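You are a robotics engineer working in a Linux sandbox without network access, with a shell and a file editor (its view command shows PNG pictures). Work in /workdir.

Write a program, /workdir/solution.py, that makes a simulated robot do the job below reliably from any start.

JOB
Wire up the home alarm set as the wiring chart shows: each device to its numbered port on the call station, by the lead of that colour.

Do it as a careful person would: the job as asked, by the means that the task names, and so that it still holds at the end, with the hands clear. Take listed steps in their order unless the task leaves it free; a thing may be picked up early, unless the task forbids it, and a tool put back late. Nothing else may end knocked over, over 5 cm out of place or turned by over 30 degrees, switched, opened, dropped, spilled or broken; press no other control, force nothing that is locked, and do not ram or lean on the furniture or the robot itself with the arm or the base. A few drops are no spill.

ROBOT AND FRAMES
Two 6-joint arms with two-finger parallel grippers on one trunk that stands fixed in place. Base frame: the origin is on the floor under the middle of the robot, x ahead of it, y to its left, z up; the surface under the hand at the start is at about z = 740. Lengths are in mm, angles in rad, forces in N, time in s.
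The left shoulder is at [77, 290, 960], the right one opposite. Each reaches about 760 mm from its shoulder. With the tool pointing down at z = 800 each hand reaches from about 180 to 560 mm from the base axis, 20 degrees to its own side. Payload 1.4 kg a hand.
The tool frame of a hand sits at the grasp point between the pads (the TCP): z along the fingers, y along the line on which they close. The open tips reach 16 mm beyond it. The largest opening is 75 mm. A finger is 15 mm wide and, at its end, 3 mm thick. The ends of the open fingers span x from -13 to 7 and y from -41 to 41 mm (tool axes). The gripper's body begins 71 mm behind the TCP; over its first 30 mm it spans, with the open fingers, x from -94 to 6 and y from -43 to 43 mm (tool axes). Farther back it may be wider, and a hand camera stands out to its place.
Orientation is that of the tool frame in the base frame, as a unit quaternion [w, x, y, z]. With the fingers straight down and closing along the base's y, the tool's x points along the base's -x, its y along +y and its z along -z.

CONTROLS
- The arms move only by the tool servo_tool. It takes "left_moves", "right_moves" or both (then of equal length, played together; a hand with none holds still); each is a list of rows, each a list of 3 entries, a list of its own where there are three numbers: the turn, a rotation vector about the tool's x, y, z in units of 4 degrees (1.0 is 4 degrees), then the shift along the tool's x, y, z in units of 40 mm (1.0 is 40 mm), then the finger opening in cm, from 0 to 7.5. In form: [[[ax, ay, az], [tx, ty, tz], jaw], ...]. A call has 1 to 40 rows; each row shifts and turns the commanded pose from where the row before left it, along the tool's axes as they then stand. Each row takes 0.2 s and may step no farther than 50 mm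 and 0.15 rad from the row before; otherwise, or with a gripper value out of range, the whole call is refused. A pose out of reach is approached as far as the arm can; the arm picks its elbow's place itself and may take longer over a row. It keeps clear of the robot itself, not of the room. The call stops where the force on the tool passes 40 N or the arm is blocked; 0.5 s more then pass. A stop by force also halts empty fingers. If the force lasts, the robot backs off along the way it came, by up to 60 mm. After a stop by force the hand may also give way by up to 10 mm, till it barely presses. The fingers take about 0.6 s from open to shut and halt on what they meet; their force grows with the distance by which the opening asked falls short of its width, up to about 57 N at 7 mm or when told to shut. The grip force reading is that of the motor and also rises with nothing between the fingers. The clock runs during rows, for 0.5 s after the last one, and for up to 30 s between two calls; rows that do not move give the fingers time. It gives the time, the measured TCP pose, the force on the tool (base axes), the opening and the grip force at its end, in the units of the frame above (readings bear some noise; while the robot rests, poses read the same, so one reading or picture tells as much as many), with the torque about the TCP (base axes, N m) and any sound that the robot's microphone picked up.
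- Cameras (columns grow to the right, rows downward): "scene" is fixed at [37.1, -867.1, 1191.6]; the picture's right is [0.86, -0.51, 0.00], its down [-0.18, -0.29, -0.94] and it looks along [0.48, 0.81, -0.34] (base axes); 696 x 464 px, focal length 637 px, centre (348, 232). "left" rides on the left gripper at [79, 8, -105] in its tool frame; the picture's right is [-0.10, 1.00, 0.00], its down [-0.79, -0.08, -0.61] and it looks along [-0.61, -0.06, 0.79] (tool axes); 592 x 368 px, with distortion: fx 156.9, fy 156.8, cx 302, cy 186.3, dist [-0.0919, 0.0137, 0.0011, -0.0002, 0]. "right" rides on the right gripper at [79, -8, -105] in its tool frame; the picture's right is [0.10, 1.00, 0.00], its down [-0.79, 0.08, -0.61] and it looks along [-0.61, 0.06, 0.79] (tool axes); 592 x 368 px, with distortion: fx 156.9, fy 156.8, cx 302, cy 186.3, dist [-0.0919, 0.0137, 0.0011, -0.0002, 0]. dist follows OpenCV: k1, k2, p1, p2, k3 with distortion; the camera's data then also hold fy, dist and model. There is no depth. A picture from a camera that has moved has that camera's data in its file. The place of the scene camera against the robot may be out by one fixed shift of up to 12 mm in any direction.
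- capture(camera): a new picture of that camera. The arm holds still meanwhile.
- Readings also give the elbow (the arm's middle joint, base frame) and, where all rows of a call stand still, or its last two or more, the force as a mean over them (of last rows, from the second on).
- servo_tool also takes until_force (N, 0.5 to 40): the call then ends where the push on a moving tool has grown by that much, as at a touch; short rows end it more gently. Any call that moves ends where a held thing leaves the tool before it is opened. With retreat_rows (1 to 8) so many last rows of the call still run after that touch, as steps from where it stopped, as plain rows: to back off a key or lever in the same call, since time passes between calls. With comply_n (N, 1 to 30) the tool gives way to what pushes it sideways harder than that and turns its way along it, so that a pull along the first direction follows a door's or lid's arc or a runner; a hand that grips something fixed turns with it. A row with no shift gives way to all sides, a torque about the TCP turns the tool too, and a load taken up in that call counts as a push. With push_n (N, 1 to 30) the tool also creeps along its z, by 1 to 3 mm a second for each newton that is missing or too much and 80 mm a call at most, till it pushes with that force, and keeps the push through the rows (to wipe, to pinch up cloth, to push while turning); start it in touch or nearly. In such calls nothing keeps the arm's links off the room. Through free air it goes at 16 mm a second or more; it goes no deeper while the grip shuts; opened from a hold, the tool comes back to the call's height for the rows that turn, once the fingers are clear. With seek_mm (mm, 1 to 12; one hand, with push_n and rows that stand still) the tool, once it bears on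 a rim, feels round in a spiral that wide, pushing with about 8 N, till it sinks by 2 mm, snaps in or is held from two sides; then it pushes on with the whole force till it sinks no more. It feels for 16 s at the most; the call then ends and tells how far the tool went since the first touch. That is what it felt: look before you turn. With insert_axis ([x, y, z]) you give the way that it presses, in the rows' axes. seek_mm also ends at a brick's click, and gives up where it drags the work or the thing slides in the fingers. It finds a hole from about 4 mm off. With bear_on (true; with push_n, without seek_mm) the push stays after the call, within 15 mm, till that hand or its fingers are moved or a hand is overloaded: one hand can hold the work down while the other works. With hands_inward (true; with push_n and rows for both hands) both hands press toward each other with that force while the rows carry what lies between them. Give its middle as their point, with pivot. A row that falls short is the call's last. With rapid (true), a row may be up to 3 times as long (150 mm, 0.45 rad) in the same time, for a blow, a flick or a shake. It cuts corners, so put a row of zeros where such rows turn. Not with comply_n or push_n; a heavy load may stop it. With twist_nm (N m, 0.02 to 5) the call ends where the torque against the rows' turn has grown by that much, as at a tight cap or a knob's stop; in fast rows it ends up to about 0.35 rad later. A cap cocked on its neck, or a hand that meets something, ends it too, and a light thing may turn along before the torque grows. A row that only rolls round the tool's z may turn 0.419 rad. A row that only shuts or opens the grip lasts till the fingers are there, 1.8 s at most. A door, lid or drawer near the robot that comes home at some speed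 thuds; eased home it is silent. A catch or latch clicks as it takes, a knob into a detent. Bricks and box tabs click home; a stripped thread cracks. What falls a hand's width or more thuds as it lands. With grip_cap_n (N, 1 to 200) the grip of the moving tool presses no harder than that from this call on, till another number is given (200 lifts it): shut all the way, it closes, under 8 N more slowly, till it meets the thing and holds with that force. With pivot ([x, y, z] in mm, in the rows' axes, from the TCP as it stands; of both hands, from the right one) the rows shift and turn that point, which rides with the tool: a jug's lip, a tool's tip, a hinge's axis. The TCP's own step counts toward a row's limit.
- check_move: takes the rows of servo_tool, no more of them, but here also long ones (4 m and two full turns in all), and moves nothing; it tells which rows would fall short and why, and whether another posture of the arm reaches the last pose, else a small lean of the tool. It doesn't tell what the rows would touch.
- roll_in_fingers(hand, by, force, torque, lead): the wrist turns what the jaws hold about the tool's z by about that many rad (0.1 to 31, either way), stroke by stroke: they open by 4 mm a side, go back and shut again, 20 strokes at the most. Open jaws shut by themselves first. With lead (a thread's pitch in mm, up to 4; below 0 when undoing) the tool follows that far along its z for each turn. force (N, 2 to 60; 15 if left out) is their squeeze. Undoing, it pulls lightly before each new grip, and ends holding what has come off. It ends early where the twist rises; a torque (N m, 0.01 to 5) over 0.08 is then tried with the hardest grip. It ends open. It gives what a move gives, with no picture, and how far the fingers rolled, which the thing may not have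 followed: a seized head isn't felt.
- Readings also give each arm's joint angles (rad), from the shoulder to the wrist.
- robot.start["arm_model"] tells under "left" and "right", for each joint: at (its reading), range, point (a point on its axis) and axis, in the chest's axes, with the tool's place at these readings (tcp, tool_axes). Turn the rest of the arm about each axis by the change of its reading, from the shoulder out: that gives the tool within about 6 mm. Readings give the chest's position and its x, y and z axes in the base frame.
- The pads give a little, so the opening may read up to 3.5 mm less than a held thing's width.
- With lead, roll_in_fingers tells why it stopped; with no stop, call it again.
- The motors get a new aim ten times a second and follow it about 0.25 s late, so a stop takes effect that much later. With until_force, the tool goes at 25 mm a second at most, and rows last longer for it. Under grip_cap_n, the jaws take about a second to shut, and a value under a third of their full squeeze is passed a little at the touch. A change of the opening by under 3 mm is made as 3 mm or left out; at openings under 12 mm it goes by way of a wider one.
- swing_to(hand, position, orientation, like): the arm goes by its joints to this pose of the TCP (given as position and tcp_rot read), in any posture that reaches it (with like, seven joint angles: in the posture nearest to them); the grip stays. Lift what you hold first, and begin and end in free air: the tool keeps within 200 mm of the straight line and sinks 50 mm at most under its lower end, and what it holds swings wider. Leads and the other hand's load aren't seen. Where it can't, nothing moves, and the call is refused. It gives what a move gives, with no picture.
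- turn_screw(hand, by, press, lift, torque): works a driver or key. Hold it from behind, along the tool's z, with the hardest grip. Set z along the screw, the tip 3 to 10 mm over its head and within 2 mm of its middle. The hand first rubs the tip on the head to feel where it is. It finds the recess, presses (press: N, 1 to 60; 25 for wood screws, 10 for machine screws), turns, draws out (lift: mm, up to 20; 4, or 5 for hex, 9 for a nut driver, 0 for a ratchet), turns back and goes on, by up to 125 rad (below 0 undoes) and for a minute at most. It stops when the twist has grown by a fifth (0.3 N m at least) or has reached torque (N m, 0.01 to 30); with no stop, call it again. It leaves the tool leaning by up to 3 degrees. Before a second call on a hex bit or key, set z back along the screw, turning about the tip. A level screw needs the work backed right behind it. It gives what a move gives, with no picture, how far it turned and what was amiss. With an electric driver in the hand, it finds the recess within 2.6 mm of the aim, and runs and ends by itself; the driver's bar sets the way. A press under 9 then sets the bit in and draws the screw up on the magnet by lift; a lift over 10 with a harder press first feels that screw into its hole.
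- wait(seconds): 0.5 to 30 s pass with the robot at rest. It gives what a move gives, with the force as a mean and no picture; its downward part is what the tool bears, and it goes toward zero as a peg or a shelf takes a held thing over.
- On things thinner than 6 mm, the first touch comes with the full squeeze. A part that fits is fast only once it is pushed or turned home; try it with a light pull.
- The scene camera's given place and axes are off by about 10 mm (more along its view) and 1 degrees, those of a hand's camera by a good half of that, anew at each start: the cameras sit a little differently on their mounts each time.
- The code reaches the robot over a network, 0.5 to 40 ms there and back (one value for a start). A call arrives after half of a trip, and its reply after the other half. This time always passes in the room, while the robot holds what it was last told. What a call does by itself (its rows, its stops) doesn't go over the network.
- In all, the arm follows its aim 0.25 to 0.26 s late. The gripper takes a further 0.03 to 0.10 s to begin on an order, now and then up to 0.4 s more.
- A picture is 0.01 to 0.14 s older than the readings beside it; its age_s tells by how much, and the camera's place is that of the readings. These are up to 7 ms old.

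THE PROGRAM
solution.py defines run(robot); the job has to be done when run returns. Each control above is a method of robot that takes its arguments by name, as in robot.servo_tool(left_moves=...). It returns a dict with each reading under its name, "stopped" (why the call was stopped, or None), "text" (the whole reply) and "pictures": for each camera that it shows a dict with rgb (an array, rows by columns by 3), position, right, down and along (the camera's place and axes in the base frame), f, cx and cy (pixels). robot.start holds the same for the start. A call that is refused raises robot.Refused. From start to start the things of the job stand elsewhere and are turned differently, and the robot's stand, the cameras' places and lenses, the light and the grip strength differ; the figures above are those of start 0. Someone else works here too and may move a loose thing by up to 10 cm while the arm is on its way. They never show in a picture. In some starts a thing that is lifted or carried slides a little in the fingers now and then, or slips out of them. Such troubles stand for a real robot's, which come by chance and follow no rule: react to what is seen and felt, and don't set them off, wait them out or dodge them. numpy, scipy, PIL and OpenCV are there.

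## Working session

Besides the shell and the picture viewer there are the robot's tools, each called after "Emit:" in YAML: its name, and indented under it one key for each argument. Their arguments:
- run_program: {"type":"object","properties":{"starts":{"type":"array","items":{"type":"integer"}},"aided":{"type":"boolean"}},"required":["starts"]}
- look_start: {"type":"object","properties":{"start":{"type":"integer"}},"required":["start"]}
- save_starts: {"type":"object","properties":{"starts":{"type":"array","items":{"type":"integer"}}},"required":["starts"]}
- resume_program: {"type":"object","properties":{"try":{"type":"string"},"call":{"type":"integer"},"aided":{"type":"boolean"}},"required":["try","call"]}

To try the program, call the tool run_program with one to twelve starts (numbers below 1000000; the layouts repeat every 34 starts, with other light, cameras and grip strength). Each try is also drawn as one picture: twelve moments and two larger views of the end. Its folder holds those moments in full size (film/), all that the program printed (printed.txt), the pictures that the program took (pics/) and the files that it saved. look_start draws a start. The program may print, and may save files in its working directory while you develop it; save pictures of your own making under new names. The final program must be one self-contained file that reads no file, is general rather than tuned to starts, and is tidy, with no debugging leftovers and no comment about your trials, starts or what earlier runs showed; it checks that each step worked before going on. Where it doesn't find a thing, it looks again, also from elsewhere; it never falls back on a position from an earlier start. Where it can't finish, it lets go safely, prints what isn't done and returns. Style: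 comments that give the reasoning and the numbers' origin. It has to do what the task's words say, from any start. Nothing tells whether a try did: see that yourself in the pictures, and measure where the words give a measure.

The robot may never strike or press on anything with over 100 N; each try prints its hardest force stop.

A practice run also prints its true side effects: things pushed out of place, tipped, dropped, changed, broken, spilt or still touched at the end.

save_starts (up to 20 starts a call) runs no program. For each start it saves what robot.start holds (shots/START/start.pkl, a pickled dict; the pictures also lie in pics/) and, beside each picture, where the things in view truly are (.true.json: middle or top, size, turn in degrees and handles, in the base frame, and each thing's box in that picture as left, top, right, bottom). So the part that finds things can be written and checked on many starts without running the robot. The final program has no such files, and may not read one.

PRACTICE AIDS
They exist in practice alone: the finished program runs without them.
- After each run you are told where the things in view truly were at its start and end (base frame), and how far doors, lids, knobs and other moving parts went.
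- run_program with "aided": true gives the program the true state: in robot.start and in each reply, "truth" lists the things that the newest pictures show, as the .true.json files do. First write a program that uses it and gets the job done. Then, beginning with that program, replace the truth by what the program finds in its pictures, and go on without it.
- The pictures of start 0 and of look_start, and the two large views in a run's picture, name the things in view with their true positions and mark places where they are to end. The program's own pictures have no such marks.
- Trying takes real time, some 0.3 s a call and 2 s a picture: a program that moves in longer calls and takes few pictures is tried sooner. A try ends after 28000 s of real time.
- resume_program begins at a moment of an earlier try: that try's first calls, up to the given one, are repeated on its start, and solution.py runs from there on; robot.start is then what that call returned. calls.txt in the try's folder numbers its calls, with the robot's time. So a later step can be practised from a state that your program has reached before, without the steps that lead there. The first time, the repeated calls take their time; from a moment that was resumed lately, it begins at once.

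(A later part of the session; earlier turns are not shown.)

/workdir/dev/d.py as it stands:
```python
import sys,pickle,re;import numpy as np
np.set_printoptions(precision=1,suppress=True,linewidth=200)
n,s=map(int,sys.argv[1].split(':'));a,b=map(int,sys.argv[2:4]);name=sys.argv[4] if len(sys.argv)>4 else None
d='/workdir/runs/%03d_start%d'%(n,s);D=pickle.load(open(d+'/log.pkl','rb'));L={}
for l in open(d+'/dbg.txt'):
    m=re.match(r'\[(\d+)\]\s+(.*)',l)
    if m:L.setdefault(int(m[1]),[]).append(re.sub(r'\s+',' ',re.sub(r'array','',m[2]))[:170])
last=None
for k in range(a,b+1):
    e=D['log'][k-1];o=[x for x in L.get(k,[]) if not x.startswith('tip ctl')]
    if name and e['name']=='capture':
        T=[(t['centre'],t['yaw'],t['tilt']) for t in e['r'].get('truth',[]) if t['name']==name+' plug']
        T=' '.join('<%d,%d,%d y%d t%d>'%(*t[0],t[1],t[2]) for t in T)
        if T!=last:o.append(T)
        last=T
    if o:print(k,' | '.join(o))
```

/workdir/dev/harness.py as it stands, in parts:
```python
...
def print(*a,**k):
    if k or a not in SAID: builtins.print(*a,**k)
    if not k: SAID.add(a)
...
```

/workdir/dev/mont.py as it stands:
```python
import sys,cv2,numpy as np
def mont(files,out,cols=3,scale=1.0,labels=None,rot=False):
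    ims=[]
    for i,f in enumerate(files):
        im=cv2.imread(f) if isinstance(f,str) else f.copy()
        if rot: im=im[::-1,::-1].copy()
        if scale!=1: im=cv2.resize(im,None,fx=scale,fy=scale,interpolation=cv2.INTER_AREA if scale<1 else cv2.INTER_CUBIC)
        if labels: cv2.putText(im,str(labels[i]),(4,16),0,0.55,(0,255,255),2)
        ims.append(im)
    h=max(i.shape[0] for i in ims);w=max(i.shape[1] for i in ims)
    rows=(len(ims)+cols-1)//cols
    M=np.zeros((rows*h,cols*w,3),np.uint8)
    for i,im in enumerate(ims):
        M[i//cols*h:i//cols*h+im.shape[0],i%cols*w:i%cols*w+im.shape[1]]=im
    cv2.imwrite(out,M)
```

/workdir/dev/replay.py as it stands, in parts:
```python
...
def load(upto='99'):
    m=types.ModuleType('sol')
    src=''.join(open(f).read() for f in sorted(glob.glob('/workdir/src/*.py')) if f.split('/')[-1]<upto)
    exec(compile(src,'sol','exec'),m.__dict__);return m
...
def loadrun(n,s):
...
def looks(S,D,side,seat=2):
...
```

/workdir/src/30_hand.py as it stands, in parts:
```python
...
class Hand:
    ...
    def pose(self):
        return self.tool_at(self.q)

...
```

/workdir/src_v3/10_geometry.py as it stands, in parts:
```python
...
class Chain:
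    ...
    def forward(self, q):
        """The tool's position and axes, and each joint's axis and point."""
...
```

```bash
cd /workdir && cp -r src src_v4 && python dev/d.py 28:52 262 460 | sed 's/servo_tool stopped in//; s/: the force on the tool passed its limit at 40 N.*the com[a-z ]*//' | grep -v "^[0-9]* down" | cut -c1-200 | head -40; python dev/d.py 28:52 268 280 | cut -c1-100;  python dev/m.py 4 h 28:52 268 270 306 312 346 386 394 406
```

```text
264 gap port 4 [-1.3 -0.3 -0.2] 1.0 6
268 survey blue 2 [(([ 227., -420.]), 20, 0.88, 47), (([ 243., -469.]), 17, 0.85, 47)] | tow blue 0 25 25 0 1 50 0 [ 122.5 -455.4 18. ] [-166.1 -256.3 23. ]
270 cord 1.0 [ 2.7 -5.5 0. ]
286 survey blue 2 [(([ 226., -420.]), 20, 0.88, 47), (([ 243., -470.]), 19, 0.84, 47)] | tow blue 0 25 25 0 1 50 0 [ 121.8 -455.7 18. ] [-166. -275.7 23. ]
288 cord 1.0 [ 2.2 -4.6 0. ]
304 survey blue 2 [(([ 242., -470.]), 19, 0.85, 47), (([ 225., -420.]), 19, 0.85, 47)] | tow blue 0 23 25 0 1 50 0 [ 130.1 -451.7 18. ] [-165.9 -233.9 23. ]
306 cord 1.0 [ 4.8 -10.4 0. ]
322 survey blue 2 [(([ 159., -409.]), 22, 0.83, 47), (([ 170., -450.]), 19, 0.6, 47)] | tow blue 0 25 10 0 1 50 0 [ 59.6 -453.7 18. ] [-165.9 -234.6 23. ]
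324 cord 0.09 [ 3.8 -9.1 0. ] | TROUBLE the blue cord is no longer where it was seen
333 survey blue 3 [(([ 226., -420.]), 20, 0.86, 47), (([ 242., -469.]), 19, 0.8, 47)] | handy 0 30.0
335 hover 0 [] | TROUBLE the blue plug is no longer where it was seen
344 survey blue 3 [(([ 226., -420.]), 22, 0.85, 47), (([ 242., -469.]), 17, 0.73, 47)] | tow blue 0 23 25 -25 1 50 0 [ 132.6 -454.9 18. ] [-165.9 -235.7 23. ]
346 cord 1.01 [ 0.2 -4.9 0. ]
366 survey blue 4 [(([ 243., -469.]), 17, 0.85, 47), (([ 226., -420.]), 22, 0.84, 47)] | tow blue 0 23 25 0 1 50 0 [ 132.3 -455.1 18. ] [-165.7 -255.7 23. ]
368 cord 0.02 [-1.7 3.8 0. ] | TROUBLE the blue cord is no longer where it was seen
375 survey blue 2 [(([ 226., -420.]), 21, 0.85, 47), (([ 243., -469.]), 16, 0.8, 47)] | tow blue 0 23 25 0 1 50 0 [ 132. -455.2 18. ] [-165.7 -254.6 23. ]
377 cord 0.01 [-1. 2.2 0. ] | TROUBLE the blue cord is no longer where it was seen
384 survey blue 2 [(([ 226., -420.]), 22, 0.83, 47), (([ 242., -469.]), 17, 0.83, 47)] | tow blue 0 23 25 0 1 50 0 [ 132.6 -455.7 18. ] [-165.7 -277. 23. ]
386 cord 1.01 [ 2.4 -5.9 0. ]
399 !  row 2 (right hand)| TROUBLE the right hand did not get to its place
402 !  row 4 (right hand)
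406 survey blue 2 [(([ 242., -469.]), 19, 0.89, 47), (([ 226., -420.]), 22, 0.81, 47)] | tow blue 0 23 25 0 1 50 0 [ 131.9 -454.7 18. ] [-165.7 -255.7 23. ]
408 cord 0.02 [ 0.5 -1.1 0. ] | TROUBLE the blue cord is no longer where it was seen
417 survey blue 3 [(([ 225., -420.]), 22, 0.84, 47), (([ 242., -469.]), 17, 0.79, 47)] | tow blue 0 25 25 -25 1 50 0 [ 122.7 -459.6 18. ] [-165.6 -276.6 23. ]
419 cord 1.01 [ 0.1 -2.8 0. ]
427 cord width 0.0
438 survey blue 3 [(([ 224., -420.]), 21, 0.88, 47), (([ 241., -468.]), 16, 0.62, 47)] | tow blue 0 23 25 0 1 50 0 [ 130. -455.3 18. ] [-165.6 -233. 23. ]
440 cord 0.65 [ 5.4 -10.7 0. ]
446 !  row 6 (right hand)| down [ 4.7 -1. 11.9] [ 4. -2.8 0.8]
449 !  row 6 (right hand)| down [11.6 -4.4 14.7] [ 4.2 -1.6 1.6] | TROUBLE the right hand's fingers do not get down to the table
452 !  row 4 (right hand)
460 survey blue 4 [(([ 223., -420.]), 20, 0.9, 47), (([ 241., -468.]), 18, 0.86, 47)] | tow blue 0 23 25 0 1 50 0 [ 128.9 -453.2 18. ] [-165.5 -251.3 23. ]
268 survey blue 2 [(([ 227., -420.]), 20, 0.88, 47), (([ 243., -469.]), 17, 0.85, 47)] | tow blue 0 
270 cord 1.0 [ 2.7 -5.5 0. ]
273 down [-3. 1.7 7. ] [ 0.1 -1.1 7.7]
276 down [ 0.8 -0.1 7.1] [ 3.2 -1.5 6.3]
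279 down [-3.6 1.3 7.2] [ 5.6 -2.5 7.1] | TROUBLE the right hand's fingers do not get down to the ta
```

View /workdir/view/m.png

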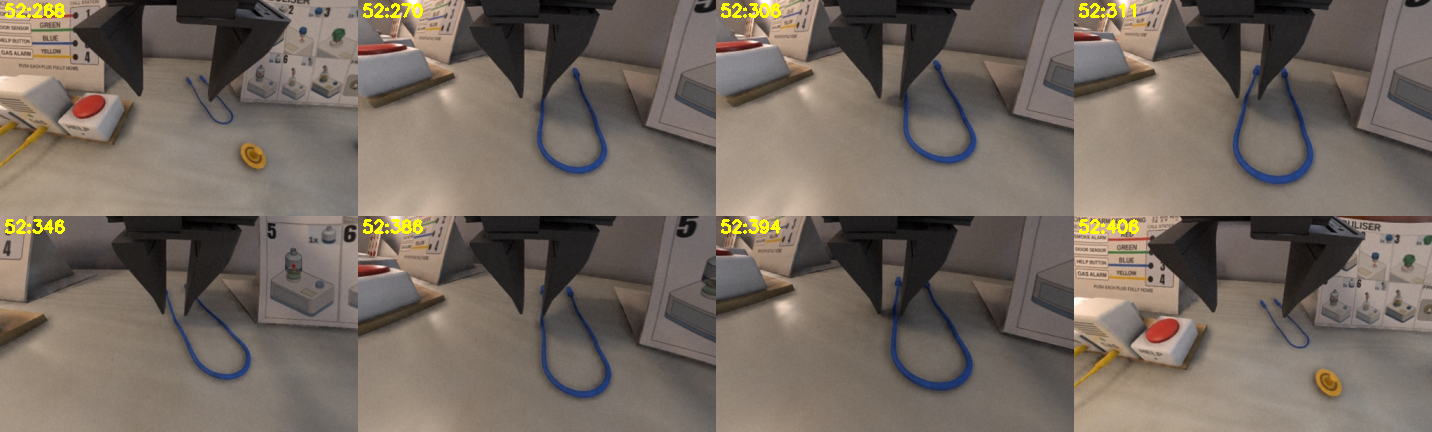

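```bash
cd /workdir && cat > dev/r.py <<'E'
import sys,pickle;import numpy as np
n,s=map(int,sys.argv[1].split(':'));side=sys.argv[2];D=pickle.load(open('/workdir/runs/%03d_start%d/log.pkl'%(n,s),'rb'))
for a in sys.argv[3:]:
  lo,hi=(list(map(int,a.split('-')))*2)[:2]
  for k in range(lo,hi+1):
    e=D['log'][k-1];r=e.get('r',{})
    if side+'_position' in r and e['name']!='capture':
        q=r[side+'_joint angles'];print(k,e['name'][:5],len(e['kw'].get(side+'_moves',[])),np.round(r[side+'_position']).astype(int),np.round(r[side+'_force']).astype(int),np.round(q[:2]+q[3:],2),'w',r[side+'_grip_width'],'STOP' if r['stopped'] else '','REACH' if 'reach' in r['text'] else '')
E
python dev/r.py 28:52 right 269-273 395-403 444-452 577-582; cat dev/replay.py | tail -25
```

```text
269 servo 9 [ 591 -513  782] [ 5 -2  0] [-0.42  1.2   0.75  0.84  1.24 -0.89] w 21.3  
271 servo 5 [ 600 -521  776] [2 0 3] [-0.43  1.25  0.7   0.83  1.24 -0.9 ] w 21.3  
273 servo 6 [ 596 -520  765] [ 0 -1  8] [-0.43  1.25  0.72  0.81  1.24 -0.89] w 21.1  
395 servo 4 [ 606 -521  766] [-11   6   5] [-0.42  1.31  0.61  0.84  1.25 -0.82] w 21.0  
396 swing 0 [ 607 -520  768] [ 2 -1  2] [-0.42  1.31  0.6   0.85  1.25 -0.82] w 21.1  
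397 servo 4 [ 606 -518  768] [0 0 1] [-0.42  1.31  0.6   0.86  1.25 -0.82] w 29.9  
398 servo 7 [ 586 -508  803] [-35  16  -4] [-0.42  1.3   0.46  1.09  1.25 -0.82] w 30.1  
399 servo 9 [ 578 -494  802] [-3  3  2] [-0.4   1.26  0.53  1.1   1.23 -0.8 ] w 58.7 STOP 
400 swing 0 [ 571 -490  783] [ 9 -5 -2] [-0.4   1.3   0.52  1.12  1.23 -0.8 ] w 45.0  
401 servo 4 [ 575 -492  789] [-3  1 -2] [-0.4   1.29  0.53  1.1   1.23 -0.8 ] w 75.0  
402 servo 4 [ 550 -481  784] [0 0 1] [-0.4   1.32  0.48  1.24  1.23 -0.8 ] w 74.9 STOP 
403 servo 8 [ 372 -335  876] [ 6 -1  1] [-0.09  0.33  1.86  0.88  1.56 -0.17] w 75.0  
444 servo 5 [ 603 -527  775] [-8  4  0] [-0.44  1.35  0.49  0.95  1.23 -0.92] w 20.8  
446 servo 6 [ 614 -528  772] [ 4 -3  1] [-0.43  1.35  0.51  0.88  1.22 -0.91] w 21.0 STOP 
447 servo 5 [ 611 -530  778] [ 9 -4 -1] [-0.44  1.35  0.48  0.92  1.23 -0.91] w 20.8  
449 servo 6 [ 621 -532  776] [ 4 -2  2] [-0.43  1.35  0.5   0.86  1.23 -0.91] w 21.0 STOP 
450 swing 0 [ 618 -531  770] [ 4 -3  0] [-0.43  1.36  0.5   0.86  1.23 -0.91] w 20.8  
451 servo 4 [ 618 -532  778] [-10   4   0] [-0.43  1.35  0.5   0.88  1.23 -0.91] w 29.8  
452 servo 7 [ 595 -522  773] [ 5 -3  1] [-0.43  1.33  0.53  0.96  1.23 -0.91] w 29.8 STOP 
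577 swing 0 [ 610 -523  768] [-2  2  2] [-0.42  1.33  0.56  0.87  1.23 -0.91] w 21.0  
578 servo 4 [ 611 -523  768] [ 4 -3  1] [-0.42  1.34  0.55  0.87  1.23 -0.91] w 29.9  
579 servo 6 [ 592 -514  811] [-32  14  -5] [-0.42  1.27  0.5   1.06  1.23 -0.9 ] w 29.9  
580 servo 9 [ 580 -508  790] [ 8 -3 -1] [-0.42  1.3   0.51  1.08  1.23 -0.9 ] w 69.9 STOP 
581 swing 0 [ 569 -504  768] [ 9 -3 -2] [-0.42  1.34  0.52  1.1   1.23 -0.9 ] w 29.9  
582 servo 4 [ 574 -505  773] [ 8 -4 -2] [-0.42  1.33  0.51  1.09  1.23 -0.9 ] w 75.0  
    exec(compile(src,'sol','exec'),m.__dict__);return m
class Fake:
    def __init__(s,start): s.start=start
    def capture(s,camera): return dict(pictures={camera:s.pic})
import cv2
def loadrun(n,s):
    sys.path.insert(0,'/workdir/dev')
    from m import picfiles
    run='/workdir/runs/%03d_start%d'%(n,s);D=pickle.load(open(run+'/log.pkl','rb'));P=picfiles(run)
    num=0;last=D['start']
    for e in D['log']:
        num+=1;e['num']=num
        if e['name']=='capture': e['file']=P.get(num);e['last']=last;e['cam']=e['kw']['camera']
        elif 'r' in e and 'left_position' in e['r']: last=e['r']
    return D
def pic(e):
    p=dict(e['r']['pictures'][e['cam']]);p['rgb']=cv2.imread(e['file'])[...,::-1].copy();return p
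def looks(S,D,side,seat=2):
    rb=Fake(D['start']);H=S.Hand(rb,side);found=False;k=0
    for e in D['log']:
        if e['name']=='capture' and e['cam']==side:
            H.read(e['last']);rb.pic=pic(e);H.before=H.pose;v=H.look(not found);found|=bool(v.marks);v.e=e
            if k==seat+1: H.seat_ok=H.learn_seat(v)
            k+=1
            yield H,v
```

```bash
cd /workdir && python - <<'E' 2>&1 | tail -24
import sys;sys.path.insert(0,'dev')
from replay import *
S=load();np.set_printoptions(precision=1,suppress=True)
D=loadrun(28,52);prev=None
for H,v in looks(S,D,'right'):
    k=v.e['num'];p,t=H.chain.forward(H.q)[:2];stale=np.linalg.norm(p+t@H.seat[0]-v.e['r']['pictures']['right']['position'])
    jump=np.linalg.norm(H.pose[0]-H.before[0])
    if 262<k<340 and (len(v.marks) or stale>1) or stale>1.5 or (jump>6 and k>190): print(k,len(v.marks),'stale %.1f jump %.1f'%(stale,jump),H.pose[0],H.state[:3])
    if k>345:break
print([k for k in v.e['r'] if k!='pictures'])
E
python dev/m.py 4 h 28:52 318-323 327-334
```

```text
264 6 stale 0.6 jump 0.9 [ -60.4 -110.8   93.5] [451.8 -42.4 740.1]
266 8 stale 0.4 jump 1.1 [ -97.6 -278.8  129. ] [451.5 -42.8 739.9]
268 5 stale 0.5 jump 2.6 [   9.4 -383.9  148.6] [451.1 -42.5 740.3]
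278 0 stale 1.0 jump 0.0 [ 121.9 -458.2   22.4] [451.1 -42.5 740.3]
286 5 stale 0.5 jump 1.0 [  11.2 -384.1  152.7] [451.  -42.5 740.4]
296 0 stale 1.3 jump 0.0 [ 125.  -461.8   30.4] [451.  -42.5 740.4]
304 5 stale 0.4 jump 1.2 [  14.8 -383.   151.4] [450.9 -42.5 740.5]
322 0 stale 1.1 jump 0.0 [  15.3 -386.4  158.4] [450.9 -42.5 740.5]
324 0 stale 1.0 jump 0.0 [  54.6 -452.    51.5] [450.9 -42.5 740.5]
329 9 stale 0.4 jump 1.5 [-104.8 -282.   129.1] [451.1 -42.1 740.3]
331 5 stale 0.6 jump 2.1 [  11.9 -381.4  148.1] [451.1 -42.2 740.5]
333 5 stale 0.6 jump 1.7 [-114.2 -126.7  118.8] [451.  -42.4 740.2]
['stopped', 'text', 'taken', 'truth']
```

View /workdir/view/m.png

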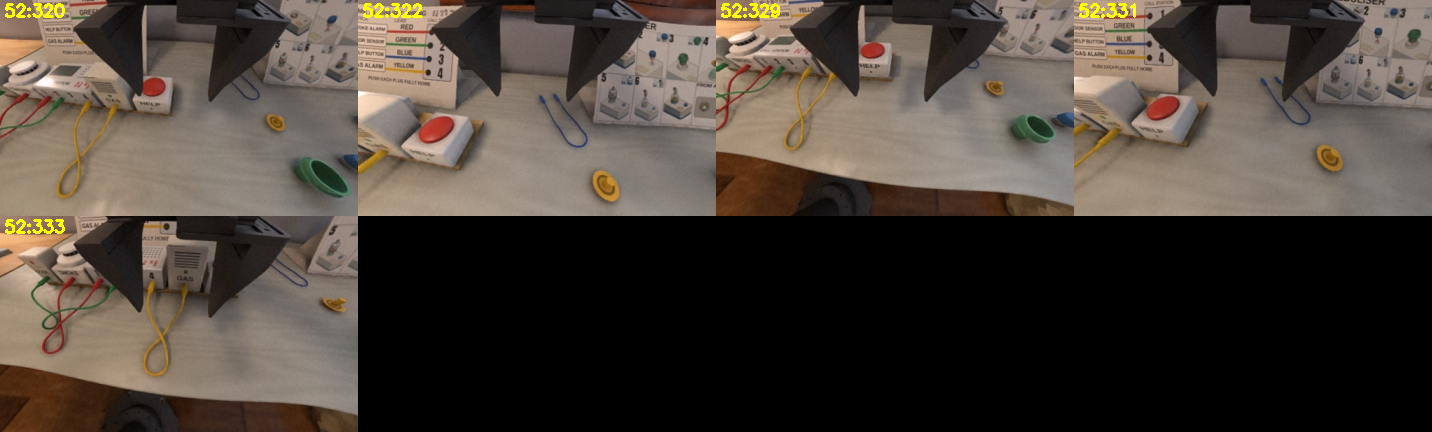

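```bash
cd /workdir && python dev/r.py 28:52 right 313-330; python - <<'E'
import pickle,numpy as np
D=pickle.load(open('/workdir/runs/028_start52/log.pkl','rb'))
for k in (319,321,328,330):
    r=D['log'][k-1]['r'];print(k,r['right_tcp_rot'],D['log'][k]['r']['pictures']['right']['along'],D['log'][k]['r']['pictures']['right']['position'])
E
```

```text
313 servo 7 [ 610 -524  767] [ 4 -2  5] [-0.42  1.35  0.53  0.88  1.24 -0.87] w 20.5  
315 servo 4 [ 612 -522  769] [ 9 -5  1] [-0.42  1.33  0.56  0.86  1.24 -0.87] w 20.6  
316 swing 0 [ 612 -522  768] [ 5 -2  0] [-0.42  1.33  0.56  0.86  1.24 -0.87] w 20.5  
317 servo 4 [ 618 -525  782] [-2  1  1] [-0.42  1.32  0.54  0.86  1.24 -0.87] w 29.4  
318 servo 6 [ 601 -518  808] [-37  17  -4] [-0.42  1.27  0.52  1.    1.24 -0.87] w 29.4  
319 servo 9 [ 368 -330  868] [6 0 0] [-0.08  0.36  1.85  0.9   1.56 -0.15] w 75.0  
321 servo 5 [ 490 -446  903] [-3  1  1] [-0.32  0.55  1.43  0.79  1.49 -0.36] w 75.0  
323 servo 8 [ 529 -513  792] [0 1 3] [-0.4   1.07  0.95  0.94  1.44 -0.85] w 21.0  
325 swing 0 [ 530 -512  793] [ 4 -3  1] [-0.4   1.07  0.94  0.94  1.45 -0.85] w 21.0  
326 servo 4 [ 530 -512  793] [ 5 -2  0] [-0.4   1.07  0.94  0.94  1.45 -0.85] w 30.1  
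327 servo 4 [ 528 -511  822] [-1  1 -2] [-0.4   1.05  0.86  1.06  1.45 -0.84] w 30.1  
328 servo 7 [ 371 -335  868] [5 0 0] [-0.09  0.34  1.87  0.87  1.56 -0.17] w 74.9  
330 servo 6 [ 488 -441  893] [-6  3 -2] [-0.31  0.56  1.45  0.78  1.49 -0.35] w 74.9  
319 [0.016, -0.036, 0.999, 0.002] [ 0.6283  0.105  -0.7708] [ 285.8 -343.5  969.4]
321 [0.185, -0.028, 0.982, -0.025] [ 0.8526  0.0668 -0.5183] [ 378.8 -454.5  972.3]
328 [0.031, -0.038, 0.999, 0.0] [ 0.6514  0.105  -0.7515] [ 285.6 -348.4  967.1]
330 [0.174, -0.027, 0.984, -0.021] [ 0.8411  0.0709 -0.5362] [ 377.1 -450.   964. ]
```

```bash
cd /workdir; ls; ls src; wc -l src/*; cat build.py
```

```text
build.py
dev
exp
pics
runs
shots
solution.py
src
src_v1
src_v2
src_v3
src_v4
start0
view
10_geometry.py
20_board.py
25_room.py
30_hand.py
40_leads.py
50_job.py
  122 src/10_geometry.py
  124 src/20_board.py
   33 src/25_room.py
  265 src/30_hand.py
  187 src/40_leads.py
  462 src/50_job.py
 1193 total
import sys,glob
mode=sys.argv[1] if len(sys.argv)>1 else 'dev'
files=sorted(glob.glob('/workdir/src/*.py'))
src=''.join(open(f).read() for f in files)
if mode=='final':
    src=''.join(l for l in src.splitlines(True) if not l.lstrip().startswith('dbg(') and not l.rstrip().endswith('# DEV'))
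else:
    for f in sys.argv[2:]: src+='\n\n'+open(f).read()
    src+=open('/workdir/dev/harness.py').read()
compile(src,'solution.py','exec')
open('/workdir/solution.py','w').write(src)
print(len(src.splitlines()),'lines')
```

```bash
cd /workdir; cat src/10_geometry.py src/20_board.py src/25_room.py
```

```text
import functools
import itertools

import cv2
import numpy as np
from PIL import Image, ImageDraw, ImageFont
from scipy.optimize import least_squares
from scipy.spatial.transform import Rotation
from scipy.special import ndtr

UP = np.array([0.0, 0.0, 1.0])


# ------------------------------------------------------------------ geometry

def rot(vector):
    return cv2.Rodrigues(np.asarray(vector, float))[0]


def rot_vector(matrix):
    return Rotation.from_matrix(matrix).as_rotvec()


def ahead(heading):
    """The level unit vector of a heading (degrees from x toward y)."""
    return np.array([np.cos(np.radians(heading)), np.sin(np.radians(heading)), 0.0])


def wrap(degrees):
    return (degrees + 180.0) % 360.0 - 180.0


def tool_axes(heading, tilt):
    """Fingers down, then raised by `tilt` degrees toward the heading. They close
    across the heading, and the camera is behind them."""
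    return rot(UP * np.radians(heading)) @ rot([0, -np.radians(tilt), 0]) @ np.diag([-1.0, 1.0, -1.0])


def raised(pose, up, forward=0.0):
    return pose[0] + [forward, 0, up], pose[1]


def between(start, end, step=25.0, turn=0.09):
    """Poses along the straight way from one pose to another, without the first."""
    (p0, r0), (p1, r1) = start, end
    swing = rot_vector(r0.T @ r1)
    n = int(max(np.linalg.norm(p1 - p0) / step, np.linalg.norm(swing) / turn)) + 1
    return [(p0 + (p1 - p0) * k / n, r0 @ rot(swing * k / n)) for k in range(1, n + 1)]


class View:
    """A hand camera's picture and where the camera stood, in the board's frame."""

    def __init__(self, picture, pose):
        self.rgb = picture["rgb"].astype(np.float32)
        self.focal = np.array([picture["f"], picture.get("fy", picture["f"])])
        self.centre = np.array([picture["cx"], picture["cy"]])
        self.dist = np.array(picture.get("dist", np.zeros(5)), float)
        self.pose = pose
        self.marks = []
        self.tints = {}

    def project(self, points, pose=None):
        """Pixels of points. What is far outside the field of view gets (-1000, -1000)."""
        position, axes = pose or self.pose
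        local = (points - position) @ axes
        depth = np.maximum(local[..., 2], 1e-3)
        x, y = local[..., 0] / depth, local[..., 1] / depth
        k1, k2, p1, p2, k3 = self.dist
        r = np.minimum(x * x + y * y, 9.0)
        gain = 1 + r * (k1 + r * (k2 + r * k3))
        pixels = np.stack([x * gain + 2 * p1 * x * y + p2 * (r + 2 * x * x),
                           y * gain + 2 * p2 * x * y + p1 * (r + 2 * y * y)], -1)
        return np.where(r[..., None] < 9.0, pixels * self.focal + self.centre, -1000.0)

    def shows(self, pixels, margin=4):
        size = np.array(self.rgb.shape[1::-1])
        return np.all((pixels > margin) & (pixels < size - 1 - margin), -1)

    def sample(self, image, points, pose=None):
        """An image's values at a two-dimensional grid of points."""
        pixels = self.project(points, pose).astype(np.float32)
        return cv2.remap(image, pixels[..., 0], pixels[..., 1], cv2.INTER_CUBIC)


class Chain:
    """One arm's six joints, from the model that the robot gives at the start."""
    JOINTS = [0, 1, 3, 4, 5, 6]  # the third of the seven readings is a dummy

    def __init__(self, start, side):
        model = start["arm_model"][side]
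        chest, axes = np.array(start["chest position"]), np.array(start["chest axes"])
        self.at = np.array(model["at"])[self.JOINTS]
        self.low, self.high = np.array(model["range"])[self.JOINTS].T
        self.points = np.array(model["point"])[self.JOINTS] @ axes + chest
        self.axes = np.array(model["axis"])[self.JOINTS] @ axes
        self.axes /= np.linalg.norm(self.axes, axis=1)[:, None]
        self.tcp = np.array(model["tcp"]) @ axes + chest
        self.tool = Rotation.from_matrix((np.array(model["tool_axes"]) @ axes).T).as_matrix()

    def forward(self, q):
        """The tool's position and axes, and each joint's axis and point."""
        turn, shift, axes, points = np.eye(3), np.zeros(3), [], []
        for axis, point, angle in zip(self.axes, self.points, q - self.at):
            axes.append(turn @ axis)
            points.append(turn @ point + shift)
            turn = turn @ rot(axis * angle)
            shift = points[-1] - turn @ point
        return turn @ self.tcp + shift, turn @ self.tool, np.array(axes), np.array(points)

    def inverse(self, pose, q):
        """Joint angles near q for a pose, and whether they reach it (damped Newton steps;
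        200 mm, about the hand's length, weighs turns against shifts)."""
        for _ in range(25):
            position, tool, axes, points = self.forward(q)
            miss = np.r_[pose[0] - position, 200 * rot_vector(pose[1] @ tool.T)]
            if np.abs(miss).max() < 0.02:
                break
            jacobian = np.vstack([np.cross(axes, position - points).T, 200 * axes.T])
            step = np.linalg.solve(jacobian.T @ jacobian + 50 * np.eye(6), jacobian.T @ miss)
            q = np.clip(q + step / max(1.0, np.abs(step).max() / 0.5), self.low, self.high)
        return q, np.abs(miss).max() < 0.5


# ------------------------------------------------------------------ the board

# The board's frame: the origin is on the table below the middle of the call
# station's front, x points into the sockets, y to the left and z up. The sizes
# below are those of the alarm set, measured from pictures taken all round it.
SOCKET_Z = 34.0
SOCKETS = {"door": 238.0, "smoke": 150.0, "port 1": 66.0, "port 2": 22.0,
           "port 3": -22.0, "port 4": -66.0, "gas": -137.8, "help": -224.6}

# Marks on the fronts, which lie in one plane: text ("" for a dot), y, z, width, height.
NAMES = [("DOOR", 238.3, 52.3, 40.5, 9.7), ("SMOKE", 150.9, 52.3, 59.3, 11.6),
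         ("1", 66.6, 54.3, 5.1, 17.1), ("2", 22.2, 54.6, 9.1, 17.4),
         ("3", -21.4, 54.7, 8.9, 17.3), ("4", -65.3, 54.5, 10.9, 20.2),
         ("GAS", -137.2, 52.2, 34.9, 11.8), ("HELP", -224.5, 51.7, 44.6, 11.2)]
LAMPS = [("", 238.2, 80.6, 8.6, 8.6), ("", -137.9, 69.2, 8.6, 8.6)]
MARKS = NAMES + LAMPS + [("", y, SOCKET_Z, 4.8, 4.8) for y in SOCKETS.values()]


def draw_mark(text, width, height):
    """A mark's ink at 1 mm a pixel, with 4 mm of blank around it."""
    if text:
        sheet = Image.new("L", (600, 200))
        ImageDraw.Draw(sheet).text((20, 20), text, 255, ImageFont.load_default(100), stroke_width=3)
    else:
        sheet = Image.new("L", (102, 102))
        ImageDraw.Draw(sheet).ellipse((1, 1, 100, 100), 255)
    ink = np.array(sheet.crop(sheet.getbbox()), np.float32) / 255
    rows, columns = ink.shape
    ink = cv2.copyMakeBorder(ink, 50, 50, 50, 50, cv2.BORDER_CONSTANT)
    ink = cv2.GaussianBlur(ink, (0, 0), sigmaX=0.4 * columns / width, sigmaY=0.4 * rows / height)
    half_w, half_h = int(width / 2 + 4), int(height / 2 + 4)
    y, x = np.mgrid[-half_h:half_h + 1, -half_w:half_w + 1].astype(np.float32)
    return cv2.remap(ink, (x / width + 0.5) * columns + 49.5, (y / height + 0.5) * rows + 49.5,
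                     cv2.INTER_LINEAR)


INK = [draw_mark(text, width, height) for text, _, _, width, height in MARKS]


def front_grid(y, z, half_w, half_h, step=1.0):
    """Points on the plane of the fronts, laid out as one sees them standing before it."""
    down, right = np.mgrid[-half_h:half_h + 1, -half_w:half_w + 1] * step
    return np.stack([np.zeros_like(right), y - right, z - down], -1)


def match_marks(view, radius):
    """[(point, pixel)] for each mark that shows within `radius` mm of where it should."""
    gray, faintest = view.rgb.mean(2), view.rgb.min(2)
    found = []
    for (text, y, z, _, _), ink in zip(MARKS, INK):
        point = np.array([0.0, y, z])
        pixels = view.project(point + np.array([[0, 0, 0], [0, 1, 0], [0, 0, 1]]))
        if view.pose[0][0] > -30 or not view.shows(pixels, 8).all():
            continue
        grain = 1 / np.linalg.norm(pixels[1:] - pixels[0], axis=1)  # mm a pixel
        if grain.max() > (4.5 if text else 3.0):
            continue
        rows, columns = ink.shape
        grid = front_grid(y, z, columns // 2 + radius, rows // 2 + radius)
        blurred = cv2.GaussianBlur(ink, (0, 0), sigmaX=0.9 * grain[0], sigmaY=0.9 * grain[1])
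        score = cv2.matchTemplate(-view.sample(gray, grid), blurred, cv2.TM_CCOEFF_NORMED)
        i, j = np.unravel_index(score.argmax(), score.shape)
        if score[i, j] < 0.7 or min(i, j) == 0 or max(i, j) == 2 * radius:
            continue
        # A finger, plug or cord in front of the mark has to cross its blank rim.
        patch = view.sample(faintest, grid[i:i + rows, j:j + columns])
        rim = np.r_[patch[0], patch[-1], patch[:, 0], patch[:, -1]]
        if rim.min() < 0.62 * np.median(rim) or np.median(rim) < 0.2 * np.percentile(faintest, 80):
            continue
        peak = [0.5 * (a - c) / (a - 2 * b + c) for a, b, c in (score[i, j - 1:j + 2], score[i - 1:i + 2, j])]
        found.append((point, view.project(point + [0, radius - j - peak[0], radius - i - peak[1]])))
    return found


def search_board(view):
    """Where the eight names show, as [(point, pixel)], when the board may be 150 mm and
    15 degrees from where the view's pose has it. The picture is laid on trial planes,
    and the row of names is slid, stretched and slanted over each."""
    gray = cv2.GaussianBlur(view.rgb.mean(2), (0, 0), 0.5)
    inks = [cv2.GaussianBlur(ink, (0, 0), 2.0)[::2, ::2] for ink in INK[:len(NAMES)]]
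    places = np.array([name[1:3] for name in NAMES]) - [0, 54]
    grid = front_grid(0, 54, 240, 55, 2.0)
    best, pixels = 0.0, None
    for depth in range(-120, 121, 40):
        for yaw in np.radians(np.arange(-15, 16, 6)):
            plane = grid @ rot(UP * yaw).T + [depth, 0, 0]
            flat = -view.sample(gray, plane)
            scores = []
            for ink in inks:
                i, j = ink.shape[0] // 2, ink.shape[1] // 2
                padded = cv2.copyMakeBorder(flat, i, i, j, j, cv2.BORDER_REPLICATE)
                scores.append(cv2.matchTemplate(padded, ink, cv2.TM_CCOEFF_NORMED))
            loose = [cv2.dilate(np.maximum(s, 0) ** 2, np.ones((3, 5))) for s in scores]
            for scale in np.arange(0.93, 1.08, 0.02):
                for slant in np.radians(np.arange(-8, 8.1, 1.0)):
                    at = np.rint([[20 - 0.5 * scale * (z + y * slant), 135 - 0.5 * scale * y]
                                  for y, z in places]).astype(int)
                    total = sum(s[i:i + 70, j:j + 210] for s, (i, j) in zip(loose, at))
                    if total.max() > best:
                        best, pixels = total.max(), []
                        for s, (i, j) in zip(scores, at + np.unravel_index(total.argmax(), total.shape)):
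                            near = s[i - 1:i + 2, j - 2:j + 3]
                            a, b = np.unravel_index(near.argmax(), near.shape)
                            pixels.append(view.project(plane[i + a - 1, j + b - 2]) if near.max() > 0.55 else None)
    return [(np.array([0.0, name[1], name[2]]), pixel)
            for name, pixel in zip(NAMES, pixels or []) if pixel is not None]


def find_tip(view, pixel, radius):
    """The end of the dark finger near a pixel, if plain table lies behind it.
    The camera is upside down, so the fingers point to the picture's top."""
    left, top = np.rint(pixel).astype(int) - radius
    patch = view.rgb[top:top + 2 * radius + 12, left:left + 2 * radius + 1].max(2)
    patch = cv2.resize(patch, None, fx=4, fy=4, interpolation=cv2.INTER_CUBIC)
    dark, light = np.percentile(patch[-24:], 5), np.median(patch[:24])
    if light < 1.7 * dark:
        return None
    _, labels, stats, _ = cv2.connectedComponentsWithStats(np.uint8(patch < (dark + light) / 2))
    rows, columns = np.nonzero(labels == 1 + stats[1:, cv2.CC_STAT_AREA].argmax())
    if rows.min() < 6 or rows.max() < len(patch) - 1:
        return None
    return np.array([left + (columns[rows <= rows.min() + 4].mean() + 0.5) / 4 - 0.5, top + rows.min() / 4 - 0.5])


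# ------------------------------------------------------------------ what the hands keep clear of

# Blocks on the table, as x from, x to, y from, y to and height.
BLOCKS = np.array([
    [0, 113, -268, 268, 13],  # the base plate
    [0, 50, 208, 268, 96], [0, 100, 100, 200, 100], [0, 100, -98, 98, 74],  # door, smoke, station
    [0, 50, -178, -98, 123], [0, 80, -262, -187, 62], [10, 70, -255, -195, 78],  # gas, help, its button
    [120, 400, -345, 345, 45], [140, 400, -345, 345, 90], [160, 400, -345, 345, 270],  # the leaning chart
    [-140, 400, -900, -505, 42], [140, 400, -900, -545, 270],  # the nebuliser's parts and chart
    [-300, 400, 560, 900, 40],  # things on the next table
], float)
LANE = -85.0  # x at which a hand passes before the board and the plugs in it


def gripper_points(jaw):
    """Points on the outline of the fingers, the body and the camera, in the tool's frame.
    Shut fingers are taken to hold a plug, whose pin stands out beyond them."""
    half = jaw / 2
    outline = np.array([[-94, 43, -101], [-94, 43, -50], [-58, half + 28, -38], [-34, half + 18, -19],
                        [-5, half + 3, 16], [7, half + 3, 16], [7, half + 33, -50], [7, 43, -101],
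                        [70, 22, -91], [93, 22, -91], [93, 22, -119]])
    edge = np.vstack([np.linspace(a, b, 5) for a, b in zip(outline, outline[1:])])
    return np.vstack([edge * [1, side, 1] for side in (-1, 0, 1)] + [[-20, 0, 38]] * bool(jaw < 14))


def clearance(pose, jaw, blocks):
    """The distance between the gripper and the nearest block."""
    points = (pose[0] + gripper_points(jaw) @ pose[1].T)[:, None]
    low = np.c_[blocks[:, 0], blocks[:, 2], np.full(len(blocks), -100.0)]
    outside = np.maximum(np.maximum(low - points, points - blocks[:, [1, 3, 4]]), 0)
    return np.linalg.norm(outside, axis=2).min()
```

```bash
cd /workdir; cat src/30_hand.py
```

```text
# ------------------------------------------------------------------ one arm

class Trouble(Exception):
    """A step did not work; the message says how."""


class Hand:
    """An arm with its gripper and camera. Poses in and out are true ones, in the board's frame.

    The readings are off by degrees, so a Kalman filter learns from every picture of the
    board: the board's place, each joint's offset, the sag of the three joints that carry
    the weight, the camera's seat on the gripper, and a play that changes as joints move."""
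    BOARD, OFFSET, SAG, SEAT, PLAY = slice(0, 4), slice(4, 10), slice(10, 13), slice(13, 19), slice(19, 25)
    PLAY_SPREAD = np.radians([0.15, 0.12, 0.12, 0.25, 0.25, 0.2])
    # How far (rad) friction keeps each joint behind its command, and how that grows with the
    # weight's lever (per dm) in the three pitch joints; both are fitted to moves to and fro.
    FRICTION = np.array([0.007, 0.021, 0.016, 0.018, 0.014, 0.014])
    LOADING = np.array([0.0065, 0.0017, 0.0058])
    STIFFNESS = np.array([80.0, 80.0, 80.0, 10.0, 10.0, 10.0])  # N m for each rad of that lag

    def __init__(self, robot, side):
        self.robot, self.side = robot, side
        self.sign = 1 if side == "left" else -1
        self.chain = Chain(robot.start, side)
        self.jaw, self.heard = 75.0, ""
        self.read(robot.start)
        self.command, self.bias = self.q, np.zeros(6)
        self.blocks = BLOCKS
        picture = robot.start["pictures"][side]
        position, tool = self.chain.forward(self.q)[:2]
        axes = Rotation.from_matrix(np.array([picture[k] for k in ("right", "down", "along")]).T).as_matrix()
        self.seat = (picture["position"] - position) @ tool, tool.T @ axes
        # Until it is seen, the board is taken to be half a metre ahead, on the 740 mm table.
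        self.state = np.r_[510.0, 0.0, 740.0, np.zeros(22)]
        self.spread = np.diag(np.r_[100, 150, 4, 0.2, np.radians([1, 0.8, 0.8, 2.5, 2.5, 2.5, 0.25, 0.25, 0.3]),
                                    [6.0] * 3, np.radians([0.6] * 3), self.PLAY_SPREAD] ** 2)
        self.q_seen = self.q

    # ---- where the hand is

    def read(self, reply):
        """Take a call's readings. The pose reads finer than the joints do, so solve for them."""
        w, x, y, z = reply[self.side + "_tcp_rot"]
        pose = np.array(reply[self.side + "_position"]), Rotation.from_quat([x, y, z, w]).as_matrix()
        self.q = self.chain.inverse(pose, np.array(reply[self.side + "_joint angles"])[Chain.JOINTS])[0]
        self.width = reply[self.side + "_grip_width"]
        self.force = np.array(reply[self.side + "_force"])  # DEV
        self.heard += reply.get("heard") or ""
        self.reply = reply

    def levers(self, q):
        """The hand's weight's lever about the three pitch joints, in dm from a middling posture."""
        position, tool, axes, points = self.chain.forward(q)
        weight = position + tool @ [-44, 0, -110]
        return -np.cross(axes[1:4], weight - points[1:4])[:, 2] / 100 - [3.5, 2.5, 0.5]

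    def joint_error(self, levers, state):
        return state[self.OFFSET] + state[self.PLAY] + np.r_[0, state[self.SAG] * levers, 0, 0]

    def tool_at(self, q, state=None, levers=None):
        state = self.state if state is None else state
        levers = self.levers(q) if levers is None else levers
        position, tool = self.chain.forward(q + self.joint_error(levers, state))[:2]
        board = rot(UP * state[3])
        return (position - state[:3]) @ board, board.T @ tool

    def camera_on(self, pose, state=None):
        seat = (self.state if state is None else state)[self.SEAT]
        return pose[0] + pose[1] @ (self.seat[0] + seat[:3]), pose[1] @ rot(seat[3:]) @ self.seat[1]

    @property
    def pose(self):
        return self.tool_at(self.q)

    def joints_for(self, pose, near):
        """The readings at which the tool truly has this pose, and whether it can."""
        board = rot(UP * self.state[3])
        error = self.joint_error(self.levers(near), self.state)
        q, reached = self.chain.inverse((board @ pose[0] + self.state[:3], board @ pose[1]), near + error)
        return q - self.joint_error(self.levers(q - error), self.state), reached

    # ---- learning from pictures

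    def learn(self, view, marks, tips=(), noise=0.25):
        """The filter's state and spread after seeing [(point, pixel)] of board marks and of
        fingertips (tool frame). Iterated, with ever less weight on what does not fit."""
        levers = self.levers(self.q)
        seen = np.array([pixel for _, pixel in [*marks, *tips]]).ravel()

        def expected(state):
            position, tool = pose = self.tool_at(self.q, state, levers)
            points = [p for p, _ in marks] + [position + tool @ p for p, _ in tips]
            return view.project(np.array(points), self.camera_on(pose, state)).ravel()

        state, steps = self.state, np.sqrt(np.diag(self.spread)) * 1e-3
        for slack in (np.inf, np.inf, 4.0, 2.0, 2.0):
            now = expected(state)
            jacobian = np.array([expected(state + step) - now for step in np.diag(steps)]).T / steps
            miss = np.linalg.norm((seen - now).reshape(-1, 2), axis=1).repeat(2)
            variance = np.diag(noise ** 2 + (miss / slack) ** 2 + (miss / slack) ** 4 / noise ** 2)
            gain = np.linalg.solve(jacobian @ self.spread @ jacobian.T + variance, jacobian @ self.spread).T
            state = self.state + gain @ (seen - now + jacobian @ (state - self.state))
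        fitting = np.sum(np.linalg.norm((seen - expected(state)).reshape(-1, 2), axis=1) < 3 * noise)
        spread = self.spread - gain @ jacobian @ self.spread
        return state, (spread + spread.T) / 2, fitting

    def look(self, search=False):
        """Take a picture and learn from the board in it. view.marks is empty if it wasn't seen."""
        picture = self.robot.capture(camera=self.side)["pictures"][self.side]
        # The farther a joint has moved, the less is left of the play it had.
        kept = np.ones(len(self.state))
        kept[self.PLAY] = 0.9 * np.exp(-np.abs(self.q - self.q_seen) / 0.3)
        self.state, self.spread, self.q_seen = self.state * kept, self.spread * np.outer(kept, kept), self.q
        self.spread[self.PLAY, self.PLAY] += np.diag(self.PLAY_SPREAD ** 2 * (1 - kept[self.PLAY] ** 2))
        view = View(picture, self.camera_on(self.pose))
        if search:
            names = search_board(view)
            if len(names) >= 5:
                self.lock_on(view, self.learn(view, names, noise=0.7)[0], (10, 5, 3), 8)
        elif not self.lock_on(view, self.state, (10, 5, 3), 3):
            self.lock_on(view, self.state, (28, 10, 5, 3), 5)
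        view.pose = self.camera_on(self.pose)
        return view

    def lock_on(self, view, state, radii, least):
        """Match the marks within ever smaller radii, and keep what they teach if they agree."""
        for radius in radii:
            view.pose = self.camera_on(self.tool_at(self.q, state), state)
            marks = match_marks(view, radius)
            if len(marks) < 3:
                break
            state, spread, fitting = self.learn(view, marks)
            if radius < 10 and fitting >= max(least, 0.75 * len(marks)):
                self.state, self.spread, view.marks = state, spread, marks
                break
        return bool(view.marks)

    def learn_seat(self, view):
        """Fix the camera's seat from the two fingertips; tells whether both were seen."""
        position, tool = self.pose
        # The corners of the 3 mm thick tips that are nearest to the camera.
        corners = [np.array([7.0, side * (self.width / 2 + 1.5), 16.0]) for side in (-1, 1)]
        tips = [(corner, find_tip(view, view.project(position + tool @ corner), 18)) for corner in corners]
        if any(pixel is None for _, pixel in tips):
            return False
        state, spread, fitting = self.learn(view, [], tips, noise=0.4)
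        if fitting == 2:
            self.state, self.spread = state, spread
        return fitting == 2

    # ---- moving

    def send(self, commands, jaw=None, **options):
        """Play joint commands as rows, in as many calls as it takes. False if a call was stopped."""
        self.jaw = self.jaw if jaw is None else jaw
        rows, last = [], self.chain.forward(self.command)[:2]
        for q in np.clip(commands, self.chain.low, self.chain.high):
            for pose in between(last, self.chain.forward(q)[:2], 48.0, 0.145):
                turn, shift = rot_vector(last[1].T @ pose[1]), (pose[0] - last[0]) @ last[1]
                rows.append([(np.degrees(turn) / 4).tolist(), (shift / 40).tolist(), self.jaw / 10])
                last = pose
            self.command = q
        fell_short = False
        for first in range(0, len(rows), 40):
            self.read(self.robot.servo_tool(**{self.side + "_moves": rows[first:first + 40]}, **options))
            fell_short |= "out of reach" in self.reply["text"]
            if self.reply["stopped"]:
                self.command = self.q  # a stop takes the command back to the tool
                return False
        if fell_short:
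            self.relax()  # the robot's command is no longer the one reckoned here
        return True

    def follow(self, path, jaw=None, touching=False):
        """Move the joints along a path of readings. Each joint's command leads it by the friction,
        in the direction it is to go, so that it doesn't stop short. Where it still misses its aim
        in free air, part of the miss is kept as a bias for later moves."""
        friction = self.FRICTION + np.r_[0, self.LOADING * self.levers(path[-1]), 0, 0]
        lead, commands = np.zeros(6), []
        for last, q in zip([self.q, *path], path):
            lead = np.clip(lead + 8 * (q - last), -friction, friction)
            commands.append(q + lead + self.bias)
        arrived = self.send(commands + commands[-1:], jaw)
        if arrived and not touching:
            miss = np.clip(path[-1] - self.q, -0.015, 0.015) * (np.abs(lead) == friction)
            self.bias = 0.97 * self.bias + 0.4 * miss
        return arrived

    def plan(self, q, poses, step):
        """Readings from q along straight lines through poses, and whether these all are in reach."""
        path, in_reach = [q], True
        for last, target in zip([self.tool_at(q), *poses], poses):
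            for pose in between(last, target, step):
                q, reached = self.joints_for(pose, path[-1])
                path.append(q)
            in_reach &= reached
        return path[1:], in_reach

    def move(self, *poses, jaw=None, step=25.0, touching=False):
        """Go through poses by straight lines. `touching`: it may be held up by something."""
        path, in_reach = self.plan(self.q, poses, step)
        if not in_reach:
            raise Trouble(f"the {self.side} hand cannot reach {np.round(poses[-1][0])}")
        arrived = self.follow(path, jaw, touching)
        if not touching and (not arrived or np.linalg.norm(self.pose[0] - poses[-1][0]) > 30):
            raise Trouble(f"the {self.side} hand did not get to its place")

    def rise(self, z):
        """Go straight up to a height, as nearly as the joints allow."""
        position, tool = self.pose
        self.follow(self.plan(self.q, [(np.r_[position[:2], max(z, position[2])], tool)], 15.0)[0])

    def route(self, q, target, jaw):
        """The first clear way from readings q to a pose (straight, along the lane, or over the top),
        and the readings at its end. None if there is none."""
        start = self.tool_at(q)
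        room = max(0, min(17, *(clearance(pose, jaw, self.blocks) for pose in (start, target))) - 2)
        for x, z in ((np.inf, 0), (LANE, 0), (np.inf, 160), (LANE, 160)):
            way = [(np.array([min(p[0], x), p[1], max(p[2], z)]), tool) for p, tool in (start, target)]
            way = [pose for pose, end in zip(way, (start, target)) if np.any(pose[0] != end[0])] + [target]
            path, in_reach = self.plan(q, way, 20.0)
            if in_reach and all(clearance(self.tool_at(q), jaw, self.blocks) > room for q in path):
                return way, path[-1]
        return None

    def travel(self, target, *beyond, jaw=None, step=30.0):
        """Go to a pose by a clear way, and straight on through the poses `beyond` it."""
        route = self.route(self.q, target, jaw or self.width)
        if route is None:
            raise Trouble(f"the {self.side} hand has no clear way to {np.round(target[0])}")
        self.move(*route[0], *beyond, jaw=jaw, step=step)

    def can_visit(self, poses, jaw):
        """Whether clear ways lead from here through these poses, one after the other."""
        route = None, self.q
        for pose in poses:
            route = route and self.route(route[1], pose, jaw)
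        return bool(route)

    def can_hold(self, pose, jaw):
        """Whether a pose is clear of things and in reach, with 15 mm to spare for corrections."""
        shifted = [raised(pose, 45, -15), raised(pose, 0, 15)]
        return clearance(pose, jaw, self.blocks) > 8 and all(self.joints_for(p, self.q)[1] for p in shifted)

    def winding(self, q, point, force):
        """How far the commands must lead the joints at q for a point of the tool to exert a force."""
        position, tool, axes, points = self.chain.forward(q)
        torques = np.cross(axes, position + tool @ point - points) @ (rot(UP * self.state[3]) @ force) / 1000
        return torques / self.STIFFNESS

    def grip(self, jaw):
        """Open or shut the fingers. A stop by force halts them, so they are then told again."""
        for _ in range(3):
            if self.send([self.command] * 4, jaw):
                break

    def relax(self):
        """Set the command to where the tool is, so that it presses on nothing."""
        q = self.q
        position, tool = self.chain.forward(q)[:2]
        x, y, z, w = Rotation.from_matrix(tool).as_quat()
        self.read(self.robot.swing_to(hand=self.side, position=position.tolist(), orientation=[w, x, y, z]))
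        self.command = q
```

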